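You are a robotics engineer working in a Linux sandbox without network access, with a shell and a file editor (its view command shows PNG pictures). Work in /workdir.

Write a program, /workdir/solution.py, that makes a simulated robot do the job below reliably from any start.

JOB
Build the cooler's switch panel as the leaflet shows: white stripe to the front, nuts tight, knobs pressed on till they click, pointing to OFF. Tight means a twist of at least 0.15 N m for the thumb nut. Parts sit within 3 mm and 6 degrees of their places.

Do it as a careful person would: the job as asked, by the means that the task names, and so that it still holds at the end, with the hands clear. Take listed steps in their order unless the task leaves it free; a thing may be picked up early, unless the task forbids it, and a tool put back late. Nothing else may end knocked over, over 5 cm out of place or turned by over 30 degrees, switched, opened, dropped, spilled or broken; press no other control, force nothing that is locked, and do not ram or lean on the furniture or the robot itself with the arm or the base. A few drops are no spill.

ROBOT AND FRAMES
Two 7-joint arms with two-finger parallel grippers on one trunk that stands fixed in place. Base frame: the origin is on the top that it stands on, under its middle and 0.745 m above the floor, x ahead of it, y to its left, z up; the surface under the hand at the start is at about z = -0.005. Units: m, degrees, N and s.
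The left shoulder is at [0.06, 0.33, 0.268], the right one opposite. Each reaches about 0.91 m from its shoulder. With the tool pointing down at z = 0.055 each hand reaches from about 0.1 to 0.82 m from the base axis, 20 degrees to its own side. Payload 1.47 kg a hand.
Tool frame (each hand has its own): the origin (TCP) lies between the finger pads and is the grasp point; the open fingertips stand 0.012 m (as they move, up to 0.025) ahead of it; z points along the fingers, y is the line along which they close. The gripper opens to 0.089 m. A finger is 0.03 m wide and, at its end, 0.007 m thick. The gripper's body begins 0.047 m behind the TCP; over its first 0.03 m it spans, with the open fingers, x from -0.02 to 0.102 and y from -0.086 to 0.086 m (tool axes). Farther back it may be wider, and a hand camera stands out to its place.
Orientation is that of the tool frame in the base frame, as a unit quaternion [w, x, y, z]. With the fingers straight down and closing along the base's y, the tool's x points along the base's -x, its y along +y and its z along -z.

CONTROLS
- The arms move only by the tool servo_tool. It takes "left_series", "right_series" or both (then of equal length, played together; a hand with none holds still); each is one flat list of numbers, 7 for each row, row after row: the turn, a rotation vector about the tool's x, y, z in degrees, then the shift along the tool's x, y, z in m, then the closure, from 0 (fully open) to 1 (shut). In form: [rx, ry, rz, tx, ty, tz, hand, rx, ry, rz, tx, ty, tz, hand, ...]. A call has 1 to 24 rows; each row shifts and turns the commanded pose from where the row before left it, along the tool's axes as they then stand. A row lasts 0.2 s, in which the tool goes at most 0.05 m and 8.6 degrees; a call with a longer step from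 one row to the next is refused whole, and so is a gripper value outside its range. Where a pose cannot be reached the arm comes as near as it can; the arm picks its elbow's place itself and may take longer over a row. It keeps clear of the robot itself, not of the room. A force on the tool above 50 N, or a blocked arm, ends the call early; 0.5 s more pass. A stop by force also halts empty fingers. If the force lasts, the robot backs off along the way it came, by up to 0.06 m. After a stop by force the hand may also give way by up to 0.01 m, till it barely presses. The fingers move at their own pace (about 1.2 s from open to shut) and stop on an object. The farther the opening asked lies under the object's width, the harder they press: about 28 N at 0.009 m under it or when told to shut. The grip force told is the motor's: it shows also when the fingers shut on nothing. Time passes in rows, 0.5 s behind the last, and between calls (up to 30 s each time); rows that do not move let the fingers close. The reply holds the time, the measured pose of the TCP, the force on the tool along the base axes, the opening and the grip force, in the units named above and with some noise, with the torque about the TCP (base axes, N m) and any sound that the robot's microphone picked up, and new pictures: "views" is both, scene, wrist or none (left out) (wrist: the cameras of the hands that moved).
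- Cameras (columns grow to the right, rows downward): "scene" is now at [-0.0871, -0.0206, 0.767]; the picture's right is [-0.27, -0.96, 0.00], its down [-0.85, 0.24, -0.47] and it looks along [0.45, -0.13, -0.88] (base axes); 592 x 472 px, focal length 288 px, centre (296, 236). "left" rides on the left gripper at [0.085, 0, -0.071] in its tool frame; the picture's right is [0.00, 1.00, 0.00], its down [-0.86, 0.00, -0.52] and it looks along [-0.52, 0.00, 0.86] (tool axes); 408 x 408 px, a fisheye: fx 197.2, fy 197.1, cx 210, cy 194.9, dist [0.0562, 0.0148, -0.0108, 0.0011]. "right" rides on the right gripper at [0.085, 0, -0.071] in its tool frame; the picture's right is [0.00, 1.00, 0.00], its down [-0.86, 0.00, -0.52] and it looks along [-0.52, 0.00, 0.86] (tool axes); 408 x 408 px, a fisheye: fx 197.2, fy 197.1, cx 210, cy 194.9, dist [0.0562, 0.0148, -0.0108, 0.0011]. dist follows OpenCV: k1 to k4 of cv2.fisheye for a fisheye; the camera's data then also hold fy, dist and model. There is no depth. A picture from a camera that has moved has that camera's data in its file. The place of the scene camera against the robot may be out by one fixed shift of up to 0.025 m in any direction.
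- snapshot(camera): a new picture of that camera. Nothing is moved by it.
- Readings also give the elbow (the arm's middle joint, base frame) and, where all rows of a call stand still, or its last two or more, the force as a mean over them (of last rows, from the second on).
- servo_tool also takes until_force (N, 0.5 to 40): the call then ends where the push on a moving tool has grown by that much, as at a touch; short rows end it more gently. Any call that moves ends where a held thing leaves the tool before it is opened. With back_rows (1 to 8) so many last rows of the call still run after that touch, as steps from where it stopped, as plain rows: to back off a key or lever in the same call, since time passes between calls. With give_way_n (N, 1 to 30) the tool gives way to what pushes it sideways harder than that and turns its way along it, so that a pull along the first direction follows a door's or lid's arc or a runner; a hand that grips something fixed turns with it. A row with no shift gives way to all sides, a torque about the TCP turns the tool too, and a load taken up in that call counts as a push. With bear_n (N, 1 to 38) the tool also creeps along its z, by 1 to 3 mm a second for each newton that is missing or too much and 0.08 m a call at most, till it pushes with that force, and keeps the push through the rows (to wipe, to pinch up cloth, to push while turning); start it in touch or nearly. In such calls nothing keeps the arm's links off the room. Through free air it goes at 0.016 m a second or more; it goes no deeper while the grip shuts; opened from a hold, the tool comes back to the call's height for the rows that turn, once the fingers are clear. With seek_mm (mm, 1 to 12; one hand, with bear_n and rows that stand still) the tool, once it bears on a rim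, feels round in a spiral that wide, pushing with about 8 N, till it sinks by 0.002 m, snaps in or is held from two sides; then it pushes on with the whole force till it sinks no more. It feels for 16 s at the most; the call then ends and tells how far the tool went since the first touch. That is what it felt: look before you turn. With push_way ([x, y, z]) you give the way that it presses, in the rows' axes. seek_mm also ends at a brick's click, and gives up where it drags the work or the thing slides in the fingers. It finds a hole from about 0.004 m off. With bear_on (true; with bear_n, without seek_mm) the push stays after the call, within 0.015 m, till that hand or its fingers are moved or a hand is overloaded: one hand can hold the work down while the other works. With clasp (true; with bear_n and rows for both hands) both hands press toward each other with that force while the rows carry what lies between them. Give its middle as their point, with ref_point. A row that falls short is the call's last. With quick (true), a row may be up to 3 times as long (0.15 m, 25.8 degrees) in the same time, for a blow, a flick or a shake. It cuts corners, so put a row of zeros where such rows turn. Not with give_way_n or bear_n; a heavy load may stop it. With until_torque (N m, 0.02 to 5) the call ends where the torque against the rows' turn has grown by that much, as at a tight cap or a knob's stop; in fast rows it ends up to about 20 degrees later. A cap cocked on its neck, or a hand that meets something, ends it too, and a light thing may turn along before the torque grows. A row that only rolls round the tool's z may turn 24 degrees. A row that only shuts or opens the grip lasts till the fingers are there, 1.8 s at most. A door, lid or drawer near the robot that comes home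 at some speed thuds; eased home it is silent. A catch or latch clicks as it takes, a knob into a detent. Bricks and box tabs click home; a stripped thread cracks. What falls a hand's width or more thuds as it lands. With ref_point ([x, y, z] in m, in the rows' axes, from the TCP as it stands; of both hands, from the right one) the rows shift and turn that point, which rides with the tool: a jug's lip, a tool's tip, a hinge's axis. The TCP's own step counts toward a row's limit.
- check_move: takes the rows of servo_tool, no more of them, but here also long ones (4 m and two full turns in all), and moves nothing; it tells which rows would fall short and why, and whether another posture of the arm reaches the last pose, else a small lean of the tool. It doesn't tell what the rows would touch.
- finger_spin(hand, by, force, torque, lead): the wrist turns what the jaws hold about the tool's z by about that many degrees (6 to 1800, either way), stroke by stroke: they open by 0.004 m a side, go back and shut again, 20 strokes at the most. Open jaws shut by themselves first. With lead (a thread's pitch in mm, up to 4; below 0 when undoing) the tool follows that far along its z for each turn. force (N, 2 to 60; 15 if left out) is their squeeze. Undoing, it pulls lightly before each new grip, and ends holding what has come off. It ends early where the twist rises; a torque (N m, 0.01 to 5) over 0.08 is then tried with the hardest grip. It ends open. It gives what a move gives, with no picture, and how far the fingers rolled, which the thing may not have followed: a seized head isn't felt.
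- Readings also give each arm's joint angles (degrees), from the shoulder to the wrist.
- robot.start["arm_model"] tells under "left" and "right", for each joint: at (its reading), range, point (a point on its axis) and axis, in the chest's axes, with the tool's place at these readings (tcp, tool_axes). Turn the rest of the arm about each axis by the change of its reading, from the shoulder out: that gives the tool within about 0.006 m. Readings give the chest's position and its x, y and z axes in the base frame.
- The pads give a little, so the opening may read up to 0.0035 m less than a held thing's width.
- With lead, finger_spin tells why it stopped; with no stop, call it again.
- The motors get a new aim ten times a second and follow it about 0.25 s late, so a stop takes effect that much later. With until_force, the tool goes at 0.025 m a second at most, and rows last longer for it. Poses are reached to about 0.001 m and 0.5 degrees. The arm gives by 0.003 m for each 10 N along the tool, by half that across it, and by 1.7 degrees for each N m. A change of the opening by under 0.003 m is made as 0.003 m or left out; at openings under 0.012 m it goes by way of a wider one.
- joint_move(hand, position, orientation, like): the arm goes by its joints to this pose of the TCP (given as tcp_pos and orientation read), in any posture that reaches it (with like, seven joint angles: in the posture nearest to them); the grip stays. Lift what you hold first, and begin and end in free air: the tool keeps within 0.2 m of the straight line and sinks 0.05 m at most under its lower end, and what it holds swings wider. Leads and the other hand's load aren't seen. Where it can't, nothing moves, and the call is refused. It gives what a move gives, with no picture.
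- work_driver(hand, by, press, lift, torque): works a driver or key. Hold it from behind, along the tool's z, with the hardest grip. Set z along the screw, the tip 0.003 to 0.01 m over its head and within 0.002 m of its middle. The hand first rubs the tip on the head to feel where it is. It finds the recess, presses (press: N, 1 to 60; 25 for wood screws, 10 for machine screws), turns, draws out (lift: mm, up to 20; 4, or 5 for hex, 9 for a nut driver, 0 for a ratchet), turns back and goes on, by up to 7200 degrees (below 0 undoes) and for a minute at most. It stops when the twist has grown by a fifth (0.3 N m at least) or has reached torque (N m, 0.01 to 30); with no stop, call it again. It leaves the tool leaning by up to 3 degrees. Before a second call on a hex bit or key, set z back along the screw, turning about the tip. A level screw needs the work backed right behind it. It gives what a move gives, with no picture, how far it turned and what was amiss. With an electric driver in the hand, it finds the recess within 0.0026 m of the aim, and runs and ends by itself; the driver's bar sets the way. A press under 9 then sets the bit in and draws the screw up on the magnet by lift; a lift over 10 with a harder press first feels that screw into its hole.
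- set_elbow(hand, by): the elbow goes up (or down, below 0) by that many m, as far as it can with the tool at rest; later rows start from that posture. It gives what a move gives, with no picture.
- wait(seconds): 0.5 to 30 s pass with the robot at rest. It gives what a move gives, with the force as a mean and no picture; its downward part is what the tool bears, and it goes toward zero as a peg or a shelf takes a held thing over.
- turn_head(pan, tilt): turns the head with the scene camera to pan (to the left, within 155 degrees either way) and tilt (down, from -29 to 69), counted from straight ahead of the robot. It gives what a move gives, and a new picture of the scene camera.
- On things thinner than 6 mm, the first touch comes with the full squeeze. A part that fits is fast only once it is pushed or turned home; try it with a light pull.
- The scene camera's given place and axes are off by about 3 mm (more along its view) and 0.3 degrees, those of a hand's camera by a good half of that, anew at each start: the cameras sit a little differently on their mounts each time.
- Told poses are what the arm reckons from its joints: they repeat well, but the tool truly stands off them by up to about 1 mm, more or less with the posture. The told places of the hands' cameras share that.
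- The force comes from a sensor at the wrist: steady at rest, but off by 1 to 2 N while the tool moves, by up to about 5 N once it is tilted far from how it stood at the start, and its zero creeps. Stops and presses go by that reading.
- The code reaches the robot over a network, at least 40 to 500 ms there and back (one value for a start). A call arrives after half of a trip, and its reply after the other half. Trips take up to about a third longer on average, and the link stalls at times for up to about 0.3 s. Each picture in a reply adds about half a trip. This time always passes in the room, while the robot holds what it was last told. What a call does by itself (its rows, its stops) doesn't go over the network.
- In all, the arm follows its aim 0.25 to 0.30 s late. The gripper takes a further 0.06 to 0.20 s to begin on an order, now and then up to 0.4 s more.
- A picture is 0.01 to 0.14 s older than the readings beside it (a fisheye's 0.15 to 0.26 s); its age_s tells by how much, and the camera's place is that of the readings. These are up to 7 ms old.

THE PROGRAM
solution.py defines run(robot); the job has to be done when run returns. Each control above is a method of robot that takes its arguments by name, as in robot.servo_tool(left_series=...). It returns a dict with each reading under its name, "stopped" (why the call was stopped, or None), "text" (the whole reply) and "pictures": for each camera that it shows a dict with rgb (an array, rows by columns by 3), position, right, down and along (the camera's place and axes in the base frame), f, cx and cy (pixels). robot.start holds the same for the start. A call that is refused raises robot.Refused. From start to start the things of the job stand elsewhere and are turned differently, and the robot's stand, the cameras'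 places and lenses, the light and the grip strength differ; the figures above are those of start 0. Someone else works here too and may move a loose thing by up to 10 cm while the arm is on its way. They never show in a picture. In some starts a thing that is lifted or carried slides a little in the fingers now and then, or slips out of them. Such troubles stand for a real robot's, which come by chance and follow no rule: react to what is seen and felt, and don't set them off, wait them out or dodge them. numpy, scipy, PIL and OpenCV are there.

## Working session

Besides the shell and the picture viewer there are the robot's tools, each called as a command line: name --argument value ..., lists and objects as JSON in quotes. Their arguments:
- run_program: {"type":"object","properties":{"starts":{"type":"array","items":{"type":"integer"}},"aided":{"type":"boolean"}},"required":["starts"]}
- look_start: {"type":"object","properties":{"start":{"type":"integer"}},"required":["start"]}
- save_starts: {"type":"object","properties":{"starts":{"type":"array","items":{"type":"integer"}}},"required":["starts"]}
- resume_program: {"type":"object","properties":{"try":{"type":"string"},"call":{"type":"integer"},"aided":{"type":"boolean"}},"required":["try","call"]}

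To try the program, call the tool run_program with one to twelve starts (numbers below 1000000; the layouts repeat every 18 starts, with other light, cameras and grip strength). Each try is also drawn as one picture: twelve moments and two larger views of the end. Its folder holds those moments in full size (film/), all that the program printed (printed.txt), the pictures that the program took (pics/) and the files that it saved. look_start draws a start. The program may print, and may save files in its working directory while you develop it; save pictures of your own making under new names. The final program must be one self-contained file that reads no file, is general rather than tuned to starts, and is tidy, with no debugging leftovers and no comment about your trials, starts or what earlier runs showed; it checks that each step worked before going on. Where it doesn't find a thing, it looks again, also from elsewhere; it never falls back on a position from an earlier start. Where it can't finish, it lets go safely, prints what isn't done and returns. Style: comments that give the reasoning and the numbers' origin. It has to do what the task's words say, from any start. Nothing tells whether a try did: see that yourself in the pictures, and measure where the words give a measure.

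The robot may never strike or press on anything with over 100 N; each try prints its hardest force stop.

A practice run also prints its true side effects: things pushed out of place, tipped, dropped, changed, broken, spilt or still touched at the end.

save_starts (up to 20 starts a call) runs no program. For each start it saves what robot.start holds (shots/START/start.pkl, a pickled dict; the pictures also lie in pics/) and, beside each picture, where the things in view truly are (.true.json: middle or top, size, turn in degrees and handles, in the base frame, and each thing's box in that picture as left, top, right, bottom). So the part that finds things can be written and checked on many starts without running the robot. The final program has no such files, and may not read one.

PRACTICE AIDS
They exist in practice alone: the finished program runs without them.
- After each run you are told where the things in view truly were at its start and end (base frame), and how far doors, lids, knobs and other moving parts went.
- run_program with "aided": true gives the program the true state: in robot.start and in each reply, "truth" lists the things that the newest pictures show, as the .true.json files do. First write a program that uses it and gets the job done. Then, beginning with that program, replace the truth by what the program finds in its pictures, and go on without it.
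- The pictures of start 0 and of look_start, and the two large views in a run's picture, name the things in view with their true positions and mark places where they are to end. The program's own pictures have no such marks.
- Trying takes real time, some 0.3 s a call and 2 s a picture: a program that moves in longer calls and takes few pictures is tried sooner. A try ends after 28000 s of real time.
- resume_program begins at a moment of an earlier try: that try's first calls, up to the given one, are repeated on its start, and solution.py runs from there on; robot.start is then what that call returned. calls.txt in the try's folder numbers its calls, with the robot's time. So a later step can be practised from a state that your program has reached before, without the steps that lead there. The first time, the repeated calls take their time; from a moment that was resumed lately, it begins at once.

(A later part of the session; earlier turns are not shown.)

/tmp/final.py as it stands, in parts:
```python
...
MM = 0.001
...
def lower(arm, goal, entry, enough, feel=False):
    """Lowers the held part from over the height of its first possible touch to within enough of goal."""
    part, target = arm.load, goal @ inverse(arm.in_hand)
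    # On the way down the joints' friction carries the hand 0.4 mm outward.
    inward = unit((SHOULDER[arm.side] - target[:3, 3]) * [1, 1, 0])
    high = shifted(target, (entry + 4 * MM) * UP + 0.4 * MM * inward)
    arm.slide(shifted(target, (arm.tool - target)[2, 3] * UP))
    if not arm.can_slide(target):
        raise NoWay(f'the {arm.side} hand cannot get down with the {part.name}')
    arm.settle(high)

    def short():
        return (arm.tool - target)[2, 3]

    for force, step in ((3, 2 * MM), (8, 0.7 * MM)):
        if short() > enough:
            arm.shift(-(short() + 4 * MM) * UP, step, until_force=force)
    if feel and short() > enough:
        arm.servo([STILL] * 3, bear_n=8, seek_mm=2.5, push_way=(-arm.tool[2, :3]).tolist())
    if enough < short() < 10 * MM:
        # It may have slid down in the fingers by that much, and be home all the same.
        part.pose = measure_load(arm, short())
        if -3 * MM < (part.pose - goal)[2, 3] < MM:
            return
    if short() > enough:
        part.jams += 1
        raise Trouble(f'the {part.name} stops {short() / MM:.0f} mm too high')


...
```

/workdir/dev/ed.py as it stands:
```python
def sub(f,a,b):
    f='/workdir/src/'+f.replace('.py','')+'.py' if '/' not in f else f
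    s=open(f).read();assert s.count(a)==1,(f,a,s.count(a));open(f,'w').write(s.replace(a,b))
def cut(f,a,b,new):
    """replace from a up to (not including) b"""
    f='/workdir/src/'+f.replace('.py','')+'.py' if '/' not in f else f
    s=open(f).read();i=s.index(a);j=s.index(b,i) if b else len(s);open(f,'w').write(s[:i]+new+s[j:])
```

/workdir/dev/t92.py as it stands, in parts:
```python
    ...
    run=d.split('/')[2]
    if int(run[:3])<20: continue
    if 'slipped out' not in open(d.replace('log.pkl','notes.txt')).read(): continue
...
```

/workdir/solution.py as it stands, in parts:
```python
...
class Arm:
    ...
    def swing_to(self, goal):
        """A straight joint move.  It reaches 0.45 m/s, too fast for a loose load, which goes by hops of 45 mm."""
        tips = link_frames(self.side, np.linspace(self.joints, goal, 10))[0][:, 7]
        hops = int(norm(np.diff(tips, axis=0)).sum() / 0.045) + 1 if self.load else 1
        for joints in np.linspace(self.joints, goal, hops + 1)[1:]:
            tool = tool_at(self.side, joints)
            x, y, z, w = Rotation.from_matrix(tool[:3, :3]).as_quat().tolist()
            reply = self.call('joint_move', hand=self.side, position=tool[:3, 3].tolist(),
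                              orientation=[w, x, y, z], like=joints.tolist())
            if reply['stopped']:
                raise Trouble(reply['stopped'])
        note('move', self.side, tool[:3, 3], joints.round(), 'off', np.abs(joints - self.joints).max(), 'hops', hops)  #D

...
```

```bash
cd /workdir/dev; sed -i 's/int(run\[:3\])<20/int(run[:3])<int(sys.argv[1])/' t92.py; python t92.py 34; cd ..; grep -h -A1 "REFUSAL" runs/034_start156/notes.txt | cut -c1-330; grep -B6 "too high" runs/034_start164/notes.txt runs/034_start174/notes.txt | cut -d/ -f3- | cut -c1-200
```

```text
034_start146 black switch joint_move moved 0.04 z 0.15>0.15 off path 0.03 z 0.01 tilt 90
034_start146 blue switch servo_tool moved 0.08 z 0.12>0.12 off path 0.00 z 0.03 tilt 0
034_start146 fuse holder joint_move moved 0.04 z 0.12>0.12 off path 0.15 z 0.02 tilt 0
034_start146 face plate servo_tool moved 0.00 z 0.03>0.12 off path 0.01 z 0.02 tilt 10
034_start146 thumb nut joint_move moved 0.00 z 0.12>0.12 off path 0.06 z 0.01 tilt 180
034_start146 thumb nut joint_move moved 0.04 z 0.12>0.12 off path 0.07 z 0.01 tilt 45
034_start146 thumb nut servo_tool moved 0.02 z 0.03>0.12 off path 0.00 z 0.01 tilt 90
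034_start156 thumb nut joint_move moved 0.04 z 0.14>0.14 
034_start156 thumb nut servo_tool moved 0.05 z 0.03>0.12 off path 0.00 z 0.01 tilt 90
034_start156 thumb nut servo_tool moved 0.08 z 0.12>0.12 off path 0.01 z 0.01 tilt 90
034_start165 black switch servo_tool moved 0.00 z 0.06>0.06 off path 0.00 z 0.03 tilt 0
034_start165 capacitor joint_move moved 0.00 z 0.13>0.13 off path 0.02 z 0.01 tilt 0
034_start166 blue switch servo_tool moved 0.06 z 0.11>0.11 off path 0.04 z 0.01 tilt 90
034_start166 blue switch servo_tool moved 0.09 z 0.11>0.11 off path 0.01 z 0.03 tilt 4
034_start166 blue switch servo_tool moved 0.00 z 0.05>0.11 off path 0.00 z 0.03 tilt 4
034_start166 capacitor joint_move moved 0.04 z 0.11>0.12 off path 0.01 z 0.01 tilt 0
034_start166 thumb nut servo_tool moved 0.00 z 0.02>0.09 off path 0.02 z 0.01 tilt 90
034_start169 pointer knob joint_move moved 0.05 z 0.12>0.12 off path 0.03 z 0.00 tilt 0
034_start174 blue switch servo_tool moved 0.08 z 0.12>0.12 off path 0.00 z 0.03 tilt 0
034_start174 blue switch servo_tool moved 0.00 z 0.04>0.12 off path 0.00 z 0.03 tilt 0
034_start174 blue switch servo_tool moved 0.00 z 0.04>0.12 off path 0.00 z 0.03 tilt 0
[1006/1350#529] REFUSAL joint_move it found no way there; nothing moved
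[1006/1350#529] refused left [ 78.   16.5  -7.8 117.7 -25.3  80.1  48.9] [ 98.9906  39.9229 -26.4039  95.5898 -17.4433  97.4791 146.    ]
--
[1015/1362#535] REFUSAL joint_move it found no way there; nothing moved
[1015/1362#535] refused left [ 92.6  28.5 -19.5 106.3 -19.9  93.9 123.4] [ 98.9906  39.9229 -26.4039  95.5898 -17.4433  97.4791 146.    ]
--
[1023/1373#541] REFUSAL joint_move it found no way there; nothing moved
[1023/1373#541] refused left [ 97.   31.6 -22.7 103.8 -18.9  97.1 142.8] [ 98.9906  39.9229 -26.4039  95.5898 -17.4433  97.4791 146.    ]
--
[1029/1381#546] REFUSAL joint_move it found no way there; nothing moved
[1029/1381#546] refused left [ 93.8  27.5 -24.1 108.6 -23.9  95.  144.1] [ 98.9906  39.9229 -26.4039  95.5898 -17.4433  97.4791 146.    ]
notes.txt-[444/626#272] move left [ 0.3687 -0.2588  0.116 ] [61. 45.  3. 69. -2. 65. 16.] off 0.2654 hops 3
notes.txt-[453/638#279] settled [ 0.1672 -0.0411  0.613 ] 0.6799 0.4456
notes.txt-[456/644#280] touch 3 [0.3575 0.159  6.687 ] [-0.3 -0.3  2.3] T[1.0 -0.2 -4.6 y-0.2 l0]
notes.txt-[459/649#281] touch 8 [ 0.1575 -0.341   6.687 ] [0.1 0.1 0.3] T[1.2 -0.7 -4.6 y-0.4 l0]
notes.txt-[476/693#282] seek [2.4575 1.359  6.187 ] [-4.2 -5.3  1. ] T[1.1 -0.5 -4.1 y0.2 l0]
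notes.txt-[477/696#283] slid 6.087 1.457
notes.txt:[477/696#283] PRINT Trying again: the face plate stops 6 mm too high.
--
notes.txt-[650/844#377] move right [0.3533 0.2443 0.1156] [62. 41.  1. 78. -1. 62. 20.] off 2.659 hops 4
notes.txt-[655/851#382] settled [0.1687 0.0187 0.0521] 0.333 -0.2418
notes.txt-[659/859#383] touch 3 [-0.3461 -0.2543  4.2479] [-0.5  0.1  0.5] T[1.0 0.9 -2.4 y0.6 l0]
notes.txt-[662/864#384] touch 8 [0.9539 0.1457 3.9479] [-0.3  0.5  0.7] T[0.7 1.5 -2.1 y0.4 l0]
notes.txt-[679/912#385] seek [-0.4461  1.4457  3.6479] [-0.2  0.9  5.3] T[1.1 1.2 -1.8 y0.4 l0]
notes.txt-[680/915#386] slid 3.548 1.287
notes.txt:[680/915#386] PRINT Trying again: the face plate stops 4 mm too high.
```

```bash
cd /workdir/dev; cat > e11.py <<'EOF'
from ed import *
sub('j_work',"        if -3 * MM < (part.pose - goal)[2, 3] < MM:","        if -3 * MM < (part.pose - goal)[2, 3] < 1.8 * MM:  # The camera tells that height to about 0.7 mm.")
sub('f_arm','''        """A straight joint move.  It reaches 0.45 m/s, too fast for a loose load, which goes by hops of 45 mm."""
''','''        """A straight joint move.

        A long one reaches 0.45 m/s, which would fling a slipping part off the bench, so a load goes by hops of 45 mm.
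        """
''')
EOF
python e11.py; cd ..; python dev/final.py /workdir/solution.py; diff dev/solution_030.py solution.py | grep -c '^[<>]'; sed -n 1,112p solution.py
```

```text
2287 lines
undefined set()
3 blank 0
117
"""Builds the cooler's switch panel in the leaflet's order.

The hand cameras first survey the bench; each thing is found by fitting its known shape to the pictures.
Then each part is measured from close by, taken, lowered into its seat by touch and looked at there.
The nuts are turned till the wrist feels them tight, and the knobs are pressed till they are heard to click.
A part that is moved, slips or sticks is sought and taken anew.
"""
import itertools
from collections import namedtuple
from contextlib import suppress
from functools import partial
from operator import itemgetter

import cv2
import numpy as np
from scipy.sparse.csgraph import dijkstra
from scipy.spatial.distance import cdist
from scipy.spatial.transform import Rotation

MM = 0.001
UP = np.array([0.0, 0.0, 1.0])
HEXAGON = np.array([[np.cos(a), np.sin(a), 0] for a in np.radians([0, 180, 60, 240, 120, 300])])
first, second = itemgetter(0), itemgetter(1)


class Trouble(Exception):
    """A step did not go as meant; the message says what was seen or felt."""


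class NoWay(Trouble):
    """A move was not begun, because it could not be made safely."""


class Slip(Trouble):
    """A held part fell out of the fingers."""


class Unfinished(Exception):
    """There is nothing left to try."""


# ----------------------------------------------------------------------------
# Poses: 4 x 4 matrices, metres and degrees
# ----------------------------------------------------------------------------

def turn(axis, degrees):
    """Rotation matrices about axis 0, 1 or 2."""
    a = np.radians(degrees)
    i, j = (axis + 1) % 3, (axis + 2) % 3
    m = np.zeros(np.shape(a) + (3, 3))
    m[..., axis, axis] = 1
    m[..., i, i] = m[..., j, j] = np.cos(a)
    m[..., j, i] = np.sin(a)
    m[..., i, j] = -np.sin(a)
    return m


def pose(place=(0, 0, 0), rotation=None, yaw=0.0):
    m = np.eye(4)
    m[:3, :3] = turn(2, yaw) if rotation is None else rotation
    m[:3, 3] = place
    return m


def inverse(m):
    return pose(-m[:3, :3].T @ m[:3, 3], m[:3, :3].T)


def apply(m, points):
    return np.asarray(points) @ m[:3, :3].T + m[:3, 3]


def shifted(m, by):
    return pose(m[:3, 3] + by, m[:3, :3])


def nudged(m, step):
    """m shifted by step[:3] and turned about its own origin by step[3:] (radians)."""
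    return pose(m[:3, 3] + step[:3], cv2.Rodrigues(np.array(step[3:], float))[0] @ m[:3, :3])


def yaw_of(m):
    return np.degrees(np.arctan2(m[1, 0], m[0, 0]))


def lean_of(m):
    return np.degrees(np.arccos(np.clip(m[2, 2], -1, 1)))


def upright(m):
    return lean_of(m) < 20


def wrap(degrees, period=360.0):
    return (degrees + period / 2) % period - period / 2


def norm(v):
    return np.sqrt(np.sum(np.square(v), axis=-1))


def unit(v):
    return v / (norm(v)[..., None] + 1e-12)


def apart(a, b):
    """Distance and angle between two poses."""
    cos = (np.trace(a[:3, :3].T @ b[:3, :3]) - 1) / 2
    return norm(a[:3, 3] - b[:3, 3]), np.degrees(np.arccos(np.clip(cos, -1, 1)))


# ----------------------------------------------------------------------------
```

run_program --starts '[1012,1013,1014,1015,1016,1017,1018,1019,1020,1021,1022,1023]'

```text
start 1012: the program ran to its end; ended at 1179 s after 766 calls; force stops 0; side effects: none; picture: runs/035_start1012/film.png
truly, at the start (base frame, m): blue switch middle [0.179, 0.083, 0.015], turned -139.0 degrees; black switch middle [0.116, 0.154, 0.015], turned -136.0 degrees; yellow switch middle [0.21, -0.009, 0.015], turned -131.0 degrees; capacitor middle [0.238, 0.066, 0.005], turned -154.0 degrees; pilot lamp middle [0.315, 0.007, 0.01], turned -64.0 degrees; fuse holder middle [0.274, 0.183, 0.011], turned 157.0 degrees; face plate middle [0.42, -0.138, 0.008], turned -30.0 degrees; thumb nut middle [0.568, -0.288, 0.002], turned 26.0 degrees; thumb nut middle [0.607, -0.251, 0.002], turned 81.0 degrees; pointer knob middle [0.422, -0.395, 0.004], turned -4.0 degrees; pointer knob middle [0.525, -0.431, 0.004], turned -66.0 degrees; pointer knob middle [0.595, -0.492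, 0.004], turned -63.0 degrees; panel leaflet middle [0.574, 0.027, 0.127], turned -45.0 degrees; panel chassis middle [0.331, -0.209, 0.025], turned -44.0 degrees
truly, at the end (base frame, m): blue switch middle [0.282, -0.157, 0.026], turned -44.0 degrees; black switch middle [0.334, -0.207, 0.026], turned -44.0 degrees; yellow switch middle [0.386, -0.256, 0.026], turned -44.0 degrees; pilot lamp middle [0.306, -0.185, 0.021], turned -49.0 degrees; fuse holder middle [0.358, -0.234, 0.022], turned 53.0 degrees; face plate middle [0.333, -0.209, 0.019], turned -44.0 degrees; thumb nut middle [0.233, -0.115, 0.039], turned 54.0 degrees; thumb nut middle [0.431, -0.304, 0.039], turned 82.0 degrees; pointer knob middle [0.384, -0.259, 0.044], turned -43.0 degrees; pointer knob middle [0.28, -0.16, 0.044], turned -44.0 degrees; pointer knob middle [0.332, -0.21, 0.044], turned -43.0 degrees
Trying again: the blue switch slipped out of the fingers.
The panel is built.

start 1013: the program ran to its end; ended at 1157 s after 701 calls; force stops 0; side effects: none; picture: runs/035_start1013/film.png
truly, at the start (base frame, m): blue switch middle [0.226, 0.052, 0.017], turned -90.0 degrees; black switch middle [0.052, 0.129, 0.017], turned 44.0 degrees; yellow switch middle [0.131, -0.166, 0.017], turned 58.0 degrees; capacitor middle [0.313, 0.038, 0.008], turned 8.0 degrees; pilot lamp middle [0.093, -0.089, 0.013], turned -160.0 degrees; fuse holder middle [0.339, -0.153, 0.013], turned -149.0 degrees; face plate middle [0.481, -0.149, 0.01], turned -42.0 degrees; thumb nut middle [0.552, -0.352, 0.004], turned 39.0 degrees; thumb nut middle [0.584, -0.304, 0.004], turned 38.0 degrees; pointer knob middle [0.393, -0.401, 0.006], turned -11.0 degrees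; pointer knob middle [0.464, -0.454, 0.006], turned -76.0 degrees; pointer knob middle [0.629, -0.525, 0.006], turned -66.0 degrees; panel leaflet middle [0.599, -0.014, 0.13], turned -44.0 degrees; panel chassis middle [0.329, -0.227, 0.028], turned -44.0 degrees
truly, at the end (base frame, m): blue switch middle [0.281, -0.174, 0.028], turned -44.0 degrees; black switch middle [0.333, -0.224, 0.028], turned -44.0 degrees; yellow switch middle [0.385, -0.274, 0.028], turned -44.0 degrees; pilot lamp middle [0.305, -0.202, 0.024], turned -175.0 degrees; fuse holder middle [0.357, -0.252, 0.024], turned -73.0 degrees; face plate middle [0.331, -0.227, 0.021], turned -44.0 degrees; thumb nut middle [0.232, -0.132, 0.041], turned 80.0 degrees; thumb nut middle [0.43, -0.322, 0.041], turned 16.0 degrees; pointer knob middle [0.382, -0.277, 0.047], turned -44.0 degrees; pointer knob middle [0.279, -0.177, 0.047], turned -44.0 degrees; pointer knob middle [0.331, -0.227, 0.047], turned -43.0 degrees
The panel is built.

start 1014: the program ran to its end; ended at 1377 s after 797 calls; force stops 0; side effects: none; picture: runs/035_start1014/film.png
truly, at the start (base frame, m): blue switch middle [0.539, 0.456, 0.02], turned -131.0 degrees; black switch middle [0.68, 0.414, 0.02], turned -121.0 degrees; yellow switch middle [0.456, 0.496, 0.02], turned -144.0 degrees; capacitor middle [0.505, 0.284, 0.01], turned 23.0 degrees; pilot lamp middle [0.435, 0.424, 0.015], turned 75.0 degrees; fuse holder middle [0.602, 0.54, 0.016], turned -54.0 degrees; face plate middle [0.382, 0.032, 0.013], turned 43.0 degrees; thumb nut middle [0.243, 0.01, 0.007], turned -2.0 degrees; thumb nut middle [0.186, -0.062, 0.007], turned -38.0 degrees; pointer knob middle [0.172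, 0.219, 0.009], turned -100.0 degrees; pointer knob middle [0.163, 0.008, 0.009], turned 168.0 degrees; pointer knob middle [0.103, -0.024, 0.009], turned -152.0 degrees; panel leaflet middle [0.57, -0.009, 0.132], turned -139.0 degrees; panel chassis middle [0.351, 0.242, 0.03], turned -139.0 degrees
truly, at the end (base frame, m): pilot lamp middle [0.378, 0.266, 0.026], turned 86.0 degrees; fuse holder middle [0.324, 0.218, 0.027], turned -43.0 degrees; face plate middle [0.351, 0.243, 0.024], turned -139.0 degrees; thumb nut middle [0.454, 0.332, 0.044], turned 29.0 degrees; thumb nut middle [0.247, 0.152, 0.044], turned -43.0 degrees; pointer knob middle [0.405, 0.289, 0.049], turned -139.0 degrees; pointer knob middle [0.351, 0.242, 0.049], turned -138.0 degrees; pointer knob middle [0.296, 0.195, 0.049], turned -139.0 degrees; panel leaflet middle [0.57, -0.009, 0.132], turned -139.0 degrees
Trying again: the fingers shut to 0 mm, which is not the width of the thumb nut.
Trying again: the hand does not get down to the thumb nut.
Trying again: the hand does not get down to the thumb nut.
The panel is built.

start 1015: the program ran to its end; ended at 1212 s after 773 calls; force stops 0; side effects: none; picture: runs/035_start1015/film.png
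truly, at the start (base frame, m): blue switch middle [0.022, -0.089, 0.017], turned -43.0 degrees; yellow switch middle [0.086, -0.118, 0.017], turned -10.0 degrees; capacitor middle [0.319, -0.29, 0.007], turned -122.0 degrees; pilot lamp middle [0.047, 0.226, 0.012], turned 18.0 degrees; fuse holder middle [0.043, -0.159, 0.013], turned -118.0 degrees; face plate middle [0.368, -0.086, 0.01], turned -27.0 degrees; thumb nut middle [0.5, -0.24, 0.004], turned 50.0 degrees; thumb nut middle [0.586, -0.334, 0.004], turned 70.0 degrees; pointer knob middle [0.402, -0.337, 0.006], turned 19.0 degrees; pointer knob middle [0.51, -0.378, 0.006], turned 177.0 degrees; pointer knob middle [0.656, -0.353, 0.006], turned -13.0 degrees; panel leaflet middle [0.542, 0.015, 0.13], turned -40.0 degrees; panel chassis middle [0.281, -0.163, 0.027], turned -44.0 degrees
truly, at the end (base frame, m): blue switch middle [0.231, -0.109, 0.028], turned -44.0 degrees; black switch middle [0.283, -0.159, 0.028], turned -44.0 degrees; yellow switch middle [0.335, -0.208, 0.028], turned -44.0 degrees; pilot lamp middle [0.255, -0.136, 0.023], turned -176.0 degrees; fuse holder middle [0.306, -0.186, 0.024], turned -42.0 degrees; face plate middle [0.281, -0.162, 0.021], turned -44.0 degrees; thumb nut middle [0.182, -0.067, 0.041], turned 117.0 degrees; thumb nut middle [0.379, -0.256, 0.041], turned 77.0 degrees; pointer knob middle [0.332, -0.211, 0.046], turned -44.0 degrees; pointer knob middle [0.228, -0.112, 0.046], turned -44.0 degrees; pointer knob middle [0.281, -0.162, 0.046], turned -44.0 degrees
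Trying again: the fingers shut to 0 mm, which is not the width of the blue switch.
The panel is built.

start 1016: the program ran to its end; ended at 1808 s after 1097 calls; force stops 0; side effects: none; picture: runs/035_start1016/film.png
truly, at the start (base frame, m): blue switch middle [0.252, 0.025, 0.017], turned 47.0 degrees; black switch middle [0.055, 0.075, 0.017], turned 173.0 degrees; yellow switch middle [0.296, -0.095, 0.017], turned -14.0 degrees; capacitor middle [0.235, 0.084, 0.008], turned 11.0 degrees; pilot lamp middle [0.371, -0.2, 0.013], turned 112.0 degrees; fuse holder middle [0.026, -0.238, 0.013], turned -65.0 degrees; face plate middle [0.278, -0.316, 0.01], turned -75.0 degrees; thumb nut middle [0.394, -0.445, 0.004], turned -28.0 degrees; thumb nut middle [0.288, -0.527, 0.004], turned -7.0 degrees; pointer knob middle [0.11, -0.539, 0.006], turned -79.0 degrees; pointer knob middle [0.214, -0.582, 0.006], turned 140.0 degrees; pointer knob middle [0.326, -0.623, 0.006], turned -111.0 degrees; panel leaflet middle [0.511, -0.235, 0.13], turned -83.0 degrees; panel chassis middle [0.179, -0.282, 0.028], turned -83.0 degrees
truly, at the end (base frame, m): pilot lamp middle [0.175, -0.246, 0.024], turned 89.0 degrees; fuse holder middle [0.184, -0.318, 0.024], turned -88.0 degrees; face plate middle [0.179, -0.282, 0.021], turned -83.0 degrees; thumb nut middle [0.197, -0.418, 0.041], turned -91.0 degrees; thumb nut middle [0.163, -0.146, 0.041], turned 27.0 degrees; pointer knob middle [0.189, -0.353, 0.046], turned -82.0 degrees; pointer knob middle [0.18, -0.282, 0.046], turned -84.0 degrees; pointer knob middle [0.171, -0.211, 0.046], turned -83.0 degrees
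Trying again: the fingers shut to 0 mm, which is not the width of the fuse holder.
Trying again: the left hand would not get down with the face plate.
Trying again: the thumb nut slipped out of the fingers.
Trying again: the pointer knob slipped out of the fingers.
Trying again: the pointer knob stops 8 mm too high.
Trying again: the pointer knob slipped out of the fingers.
Trying again: the pointer knob slipped out of the fingers.
The panel is built.

start 1017: the program ran to its end; ended at 1263 s after 713 calls; force stops 0; side effects: none; picture: runs/035_start1017/film.png
truly, at the start (base frame, m): blue switch middle [0.366, 0.585, 0.014], turned -97.0 degrees; black switch middle [0.432, 0.639, 0.014], turned -93.0 degrees; yellow switch middle [0.234, 0.47, 0.014], turned -70.0 degrees; capacitor middle [0.26, 0.792, 0.005], turned -136.0 degrees; pilot lamp middle [0.466, 0.328, 0.01], turned 112.0 degrees; fuse holder middle [0.475, 0.384, 0.01], turned -177.0 degrees; face plate middle [0.406, 0.317, 0.007], turned -96.0 degrees; thumb nut middle [0.459, 0.138, 0.001], turned -13.0 degrees; thumb nut middle [0.35, 0.005, 0.001], turned -41.0 degrees; pointer knob middle [0.184, 0.174, 0.003], turned -81.0 degrees; pointer knob middle [0.108, 0.032, 0.003], turned -163.0 degrees; pointer knob middle [0.13, -0.051, 0.003], turned -103.0 degrees; panel leaflet middle [0.606, 0.245, 0.127], turned -96.0 degrees; panel chassis middle [0.274, 0.278, 0.025], turned -96.0 degrees
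truly, at the end (base frame, m): blue switch middle [0.284, 0.35, 0.025], turned -96.0 degrees; black switch middle [0.277, 0.278, 0.025], turned -96.0 degrees; yellow switch middle [0.27, 0.207, 0.025], turned -96.0 degrees; pilot lamp middle [0.277, 0.315, 0.021], turned 166.0 degrees; fuse holder middle [0.27, 0.243, 0.021], turned -151.0 degrees; face plate middle [0.273, 0.279, 0.018], turned -95.0 degrees; thumb nut middle [0.26, 0.143, 0.038], turned -118.0 degrees; thumb nut middle [0.287, 0.415, 0.038], turned 34.0 degrees; pointer knob middle [0.28, 0.351, 0.043], turned -99.0 degrees; pointer knob middle [0.273, 0.279, 0.043], turned -93.0 degrees; pointer knob middle [0.266, 0.207, 0.043], turned -95.0 degrees
The panel is built.

start 1018: the program ran to its end; ended at 1182 s after 743 calls; force stops 0; side effects: none; picture: runs/035_start1018/film.png
truly, at the start (base frame, m): blue switch middle [0.411, 0.52, 0.018], turned -122.0 degrees; black switch middle [0.667, 0.468, 0.018], turned 90.0 degrees; yellow switch middle [0.448, 0.461, 0.018], turned 12.0 degrees; capacitor middle [0.497, 0.328, 0.008], turned -92.0 degrees; pilot lamp middle [0.727, 0.302, 0.013], turned 130.0 degrees; fuse holder middle [0.795, 0.311, 0.014], turned 115.0 degrees; face plate middle [0.421, 0.12, 0.011], turned 54.0 degrees; thumb nut middle [0.253, 0.071, 0.005], turned -77.0 degrees; thumb nut middle [0.235, -0.05, 0.005], turned -43.0 degrees; pointer knob middle [0.137, 0.184, 0.007], turned -100.0 degrees; pointer knob middle [0.065, 0.116, 0.007], turned -164.0 degrees; pointer knob middle [0.151, 0.047, 0.007], turned -148.0 degrees; panel leaflet middle [0.583, 0.035, 0.13], turned -133.0 degrees; panel chassis middle [0.344, 0.258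, 0.028], turned -133.0 degrees
truly, at the end (base frame, m): black switch middle [0.348, 0.256, 0.029], turned -133.0 degrees; yellow switch middle [0.298, 0.204, 0.029], turned -133.0 degrees; pilot lamp middle [0.369, 0.285, 0.024], turned 148.0 degrees; fuse holder middle [0.32, 0.232, 0.025], turned -12.0 degrees; face plate middle [0.345, 0.259, 0.022], turned -133.0 degrees; thumb nut middle [0.439, 0.358, 0.042], turned -39.0 degrees; thumb nut middle [0.251, 0.159, 0.042], turned -7.0 degrees; pointer knob middle [0.345, 0.258, 0.047], turned -133.0 degrees; pointer knob middle [0.295, 0.206, 0.047], turned -133.0 degrees; pointer knob middle [0.394, 0.311, 0.047], turned -134.0 degrees
Trying again: the fingers shut to 0 mm, which is not the width of the yellow switch.
The panel is built.

start 1019: the program ran to its end; ended at 1152 s after 700 calls; force stops 0; side effects: none; picture: runs/035_start1019/film.png
truly, at the start (base frame, m): blue switch middle [0.225, -0.033, 0.017], turned 67.0 degrees; black switch middle [0.245, 0.101, 0.017], turned -34.0 degrees; yellow switch middle [0.275, -0.253, 0.017], turned 10.0 degrees; capacitor middle [0.199, -0.214, 0.007], turned -117.0 degrees; pilot lamp middle [0.078, 0.064, 0.012], turned 119.0 degrees; fuse holder middle [0.153, -0.01, 0.013], turned 91.0 degrees; face plate middle [0.461, -0.178, 0.01], turned -54.0 degrees; thumb nut middle [0.563, -0.345, 0.004], turned 16.0 degrees; thumb nut middle [0.698, -0.399, 0.004], turned 75.0 degrees; pointer knob middle [0.508, -0.41, 0.006], turned 9.0 degrees; pointer knob middle [0.629, -0.432, 0.006], turned -90.0 degrees; pointer knob middle [0.51, -0.565, 0.006], turned -96.0 degrees; panel leaflet middle [0.565, 0.017, 0.129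], turned -44.0 degrees; panel chassis middle [0.377, -0.239, 0.027], turned -47.0 degrees
truly, at the end (base frame, m): blue switch middle [0.332, -0.184, 0.028], turned -47.0 degrees; black switch middle [0.381, -0.237, 0.028], turned -47.0 degrees; yellow switch middle [0.43, -0.29, 0.028], turned -47.0 degrees; pilot lamp middle [0.354, -0.213, 0.023], turned 11.0 degrees; fuse holder middle [0.402, -0.266, 0.024], turned 74.0 degrees; face plate middle [0.378, -0.239, 0.021], turned -47.0 degrees; thumb nut middle [0.285, -0.138, 0.041], turned 78.0 degrees; thumb nut middle [0.471, -0.339, 0.041], turned 78.0 degrees; pointer knob middle [0.378, -0.239, 0.046], turned -47.0 degrees; pointer knob middle [0.427, -0.292, 0.046], turned -48.0 degrees; pointer knob middle [0.329, -0.186, 0.046], turned -47.0 degrees
The panel is built.

start 1020: the program ran to its end; ended at 1284 s after 717 calls; force stops 0; side effects: none; picture: runs/035_start1020/film.png
truly, at the start (base frame, m): blue switch middle [0.669, 0.385, 0.017], turned -156.0 degrees; black switch middle [0.727, 0.412, 0.017], turned -118.0 degrees; yellow switch middle [0.603, 0.275, 0.017], turned -137.0 degrees; capacitor middle [0.594, 0.365, 0.007], turned -22.0 degrees; pilot lamp middle [0.571, 0.45, 0.012], turned 90.0 degrees; fuse holder middle [0.52, 0.383, 0.013], turned -39.0 degrees; face plate middle [0.439, 0.123, 0.01], turned -133.0 degrees; thumb nut middle [0.282, -0.016, 0.004], turned -35.0 degrees; thumb nut middle [0.173, -0.069, 0.004], turned -42.0 degrees; pointer knob middle [0.166, 0.123, 0.006], turned -94.0 degrees; pointer knob middle [0.14, 0.033, 0.006], turned 141.0 degrees; pointer knob middle [0.086, -0.031, 0.006], turned -140.0 degrees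; panel leaflet middle [0.592, 0.013, 0.129], turned -135.0 degrees; panel chassis middle [0.353, 0.244, 0.027], turned -137.0 degrees
truly, at the end (base frame, m): pilot lamp middle [0.38, 0.269, 0.023], turned 102.0 degrees; fuse holder middle [0.328, 0.219, 0.024], turned -30.0 degrees; face plate middle [0.353, 0.243, 0.021], turned -137.0 degrees; thumb nut middle [0.453, 0.338, 0.041], turned -7.0 degrees; thumb nut middle [0.254, 0.15, 0.041], turned -71.0 degrees; pointer knob middle [0.406, 0.293, 0.046], turned -136.0 degrees; pointer knob middle [0.354, 0.244, 0.046], turned -136.0 degrees; pointer knob middle [0.301, 0.195, 0.046], turned -139.0 degrees; panel leaflet middle [0.592, 0.013, 0.129], turned -135.0 degrees
Trying again: the fingers shut to 0 mm, which is not the width of the black switch.
The panel is built.

start 1021: the program ran to its end; ended at 1176 s after 712 calls; force stops 0; side effects: none; picture: runs/035_start1021/film.png
truly, at the start (base frame, m): blue switch middle [0.159, -0.003, 0.015], turned -164.0 degrees; black switch middle [0.309, 0.164, 0.015], turned 145.0 degrees; yellow switch middle [0.14, -0.185, 0.015], turned -96.0 degrees; capacitor middle [0.291, -0.128, 0.005], turned -91.0 degrees; pilot lamp middle [0.381, -0.363, 0.01], turned 102.0 degrees; fuse holder middle [0.401, -0.065, 0.011], turned 96.0 degrees; face plate middle [0.325, -0.341, 0.008], turned -90.0 degrees; thumb nut middle [0.376, -0.558, 0.002], turned 10.0 degrees; thumb nut middle [0.36, -0.667, 0.002], turned 19.0 degrees; pointer knob middle [0.167, -0.479, 0.004], turned -38.0 degrees; pointer knob middle [0.272, -0.583, 0.004], turned -161.0 degrees; pointer knob middle [0.228, -0.703, 0.004], turned -42.0 degrees
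truly, at the end (base frame, m): yellow switch middle [0.25, -0.388, 0.026], turned -91.0 degrees; pilot lamp middle [0.248, -0.279, 0.021], turned 101.0 degrees; fuse holder middle [0.247, -0.351, 0.022], turned 65.0 degrees; face plate middle [0.247, -0.316, 0.019], turned -91.0 degrees; thumb nut middle [0.25, -0.178, 0.039], turned 121.0 degrees; thumb nut middle [0.245, -0.452, 0.039], turned 37.0 degrees; pointer knob middle [0.246, -0.388, 0.044], turned -91.0 degrees; pointer knob middle [0.249, -0.243, 0.044], turned -91.0 degrees; pointer knob middle [0.248, -0.315, 0.044], turned -91.0 degrees
Trying again: the fingers shut to 0 mm, which is not the width of the blue switch.
The panel is built.

start 1022: the program ran to its end; ended at 1117 s after 693 calls; force stops 0; side effects: none; picture: runs/035_start1022/film.png
truly, at the start (base frame, m): blue switch middle [0.095, -0.182, 0.019], turned -44.0 degrees; black switch middle [0.053, 0.158, 0.019], turned -156.0 degrees; yellow switch middle [0.187, -0.049, 0.019], turned -41.0 degrees; capacitor middle [0.067, -0.078, 0.009], turned 154.0 degrees; pilot lamp middle [0.256, -0.24, 0.014], turned 126.0 degrees; fuse holder middle [0.126, 0.021, 0.015], turned -122.0 degrees; face plate middle [0.35, -0.123, 0.012], turned -45.0 degrees; thumb nut middle [0.513, -0.233, 0.006], turned 23.0 degrees; thumb nut middle [0.596, -0.315, 0.006], turned 30.0 degrees; pointer knob middle [0.488, -0.305, 0.008], turned -73.0 degrees; pointer knob middle [0.527, -0.432, 0.008], turned -115.0 degrees; pointer knob middle [0.658, -0.463, 0.008], turned -12.0 degrees; panel leaflet middle [0.565, 0.002, 0.131], turned -50.0 degrees; panel chassis middle [0.308, -0.216, 0.029], turned -49.0 degrees
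truly, at the end (base frame, m): blue switch middle [0.264, -0.157, 0.03], turned -50.0 degrees; black switch middle [0.311, -0.213, 0.03], turned -50.0 degrees; yellow switch middle [0.358, -0.268, 0.03], turned -49.0 degrees; pilot lamp middle [0.285, -0.188, 0.025], turned -131.0 degrees; fuse holder middle [0.332, -0.243, 0.026], turned 159.0 degrees; face plate middle [0.308, -0.215, 0.023], turned -49.0 degrees; thumb nut middle [0.219, -0.111, 0.043], turned 86.0 degrees; thumb nut middle [0.397, -0.319, 0.043], turned -1.0 degrees; pointer knob middle [0.355, -0.27, 0.048], turned -50.0 degrees; pointer knob middle [0.261, -0.16, 0.048], turned -49.0 degrees; pointer knob middle [0.308, -0.216, 0.048], turned -49.0 degrees
The panel is built.

start 1023: the program ran to its end; ended at 1542 s after 885 calls; force stops 0; side effects: none; picture: runs/035_start1023/film.png
truly, at the start (base frame, m): blue switch middle [0.187, -0.034, 0.018], turned -104.0 degrees; black switch middle [0.023, -0.115, 0.018], turned 176.0 degrees; yellow switch middle [0.137, -0.118, 0.018], turned -82.0 degrees; capacitor middle [0.253, -0.098, 0.009], turned -27.0 degrees; fuse holder middle [0.133, -0.278, 0.014], turned 52.0 degrees; face plate middle [0.462, -0.237, 0.011], turned 136.0 degrees; thumb nut middle [0.542, -0.409, 0.005], turned 29.0 degrees; thumb nut middle [0.619, -0.397, 0.005], turned 17.0 degrees; pointer knob middle [0.385, -0.5, 0.007], turned -13.0 degrees; pointer knob middle [0.55, -0.476, 0.007], turned -92.0 degrees; pointer knob middle [0.611, -0.515, 0.007], turned -44.0 degrees; panel leaflet middle [0.606, -0.133, 0.131], turned -50.0 degrees; panel chassis middle [0.327, -0.272, 0.029], turned -51.0 degrees
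truly, at the end (base frame, m): blue switch middle [0.285, -0.214, 0.029], turned -51.0 degrees; black switch middle [0.331, -0.27, 0.029], turned -51.0 degrees; yellow switch middle [0.376, -0.325, 0.029], turned -51.0 degrees; pilot lamp middle [0.305, -0.244, 0.025], turned -128.0 degrees; fuse holder middle [0.351, -0.299, 0.025], turned -59.0 degrees; face plate middle [0.328, -0.272, 0.022], turned -51.0 degrees; thumb nut middle [0.414, -0.378, 0.042], turned -42.0 degrees; thumb nut middle [0.241, -0.165, 0.042], turned 44.0 degrees; pointer knob middle [0.282, -0.216, 0.047], turned -50.0 degrees; pointer knob middle [0.328, -0.272, 0.047], turned -50.0 degrees; pointer knob middle [0.373, -0.328, 0.047], turned -51.0 degrees
Trying again: the face plate stops 4 mm too high.
Trying again: the thumb nut slipped out of the fingers.
The panel is built.
```

```bash
cd /workdir; cp solution.py dev/solution_035.py; grep -n -i "#D\|note(\|keep(\|open(\|pickle\|truth\|trial\|start [0-9]\|earlier run\|sleep" solution.py; grep -n "print(" solution.py; awk 'length>120' solution.py | wc -l; python -m pyflakes solution.py 2>&1 | head
```

```text
2245:            print(f'Trying again: {trouble}.')
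2281:        print('The panel is built.')
2283:        print(f'Stopped, because {reason}.  Not done: {", ".join(seat.name for seat in steps)}.')
0
python3.13: No module named pyflakes
```

View /workdir/runs/035_start1016/film.png

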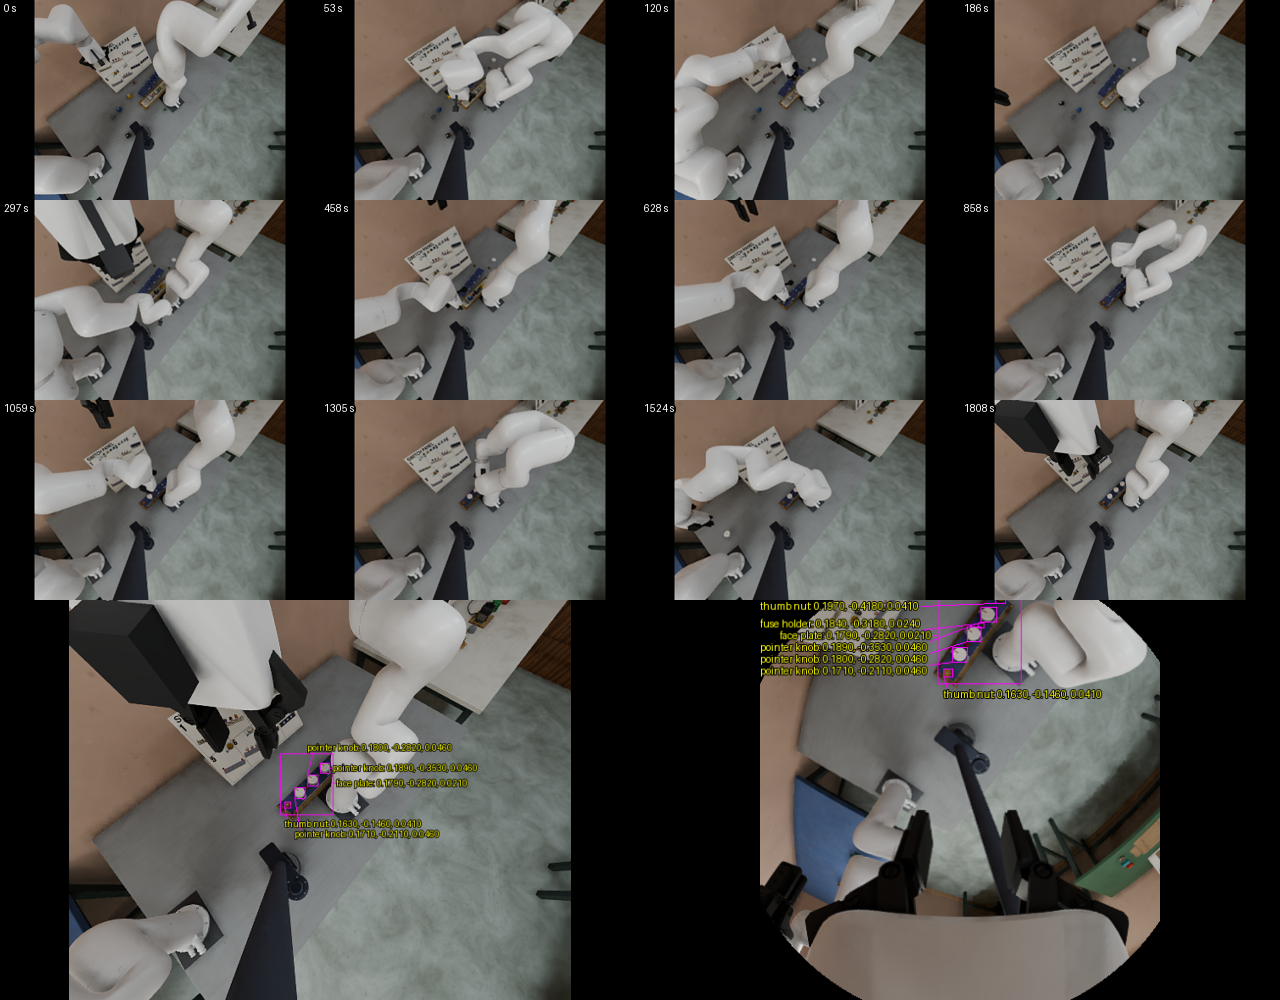

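View /workdir/runs/035_start1017/film.png

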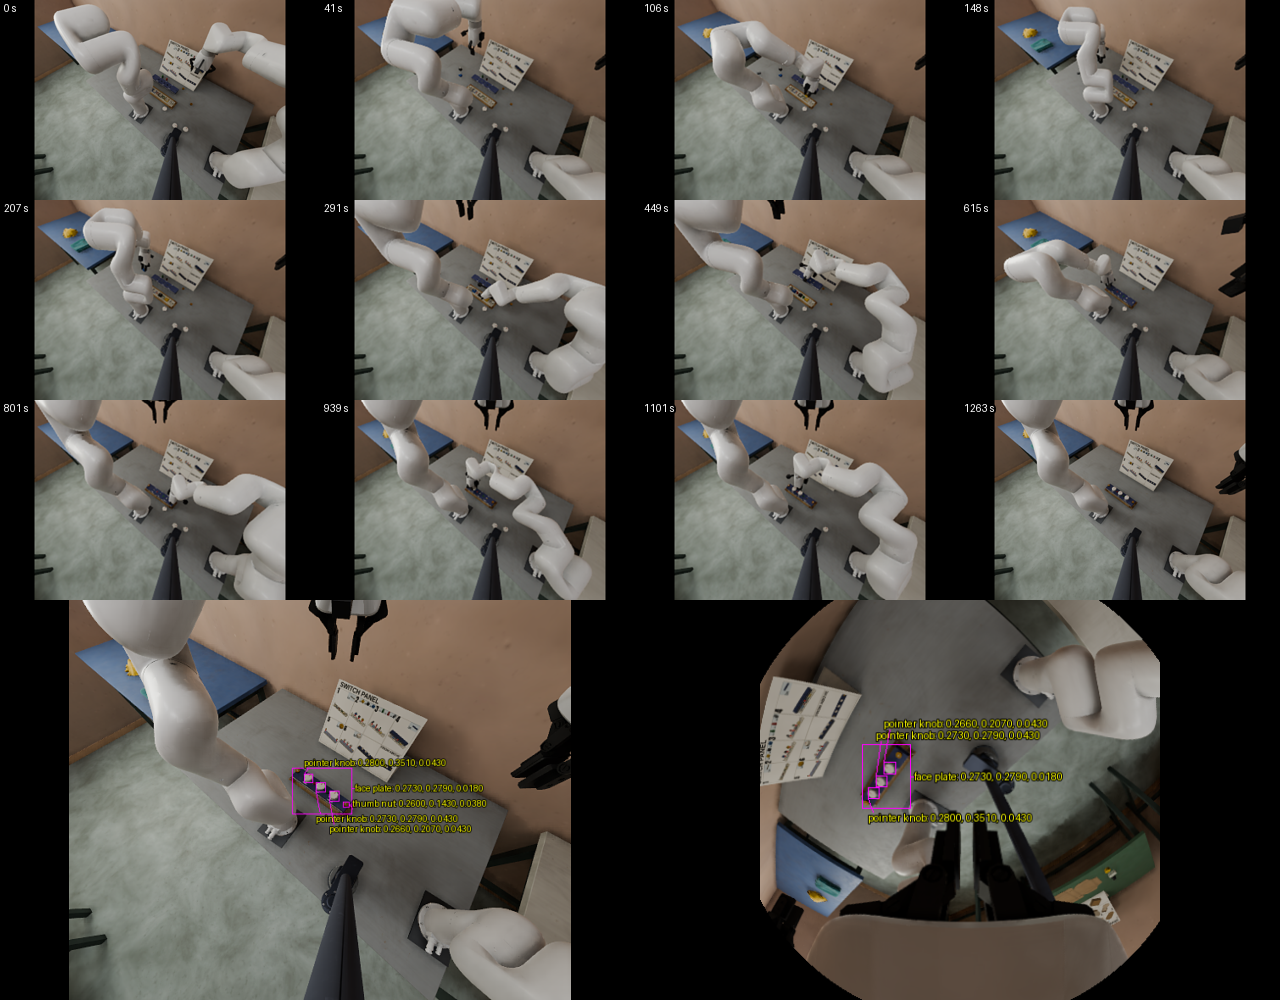

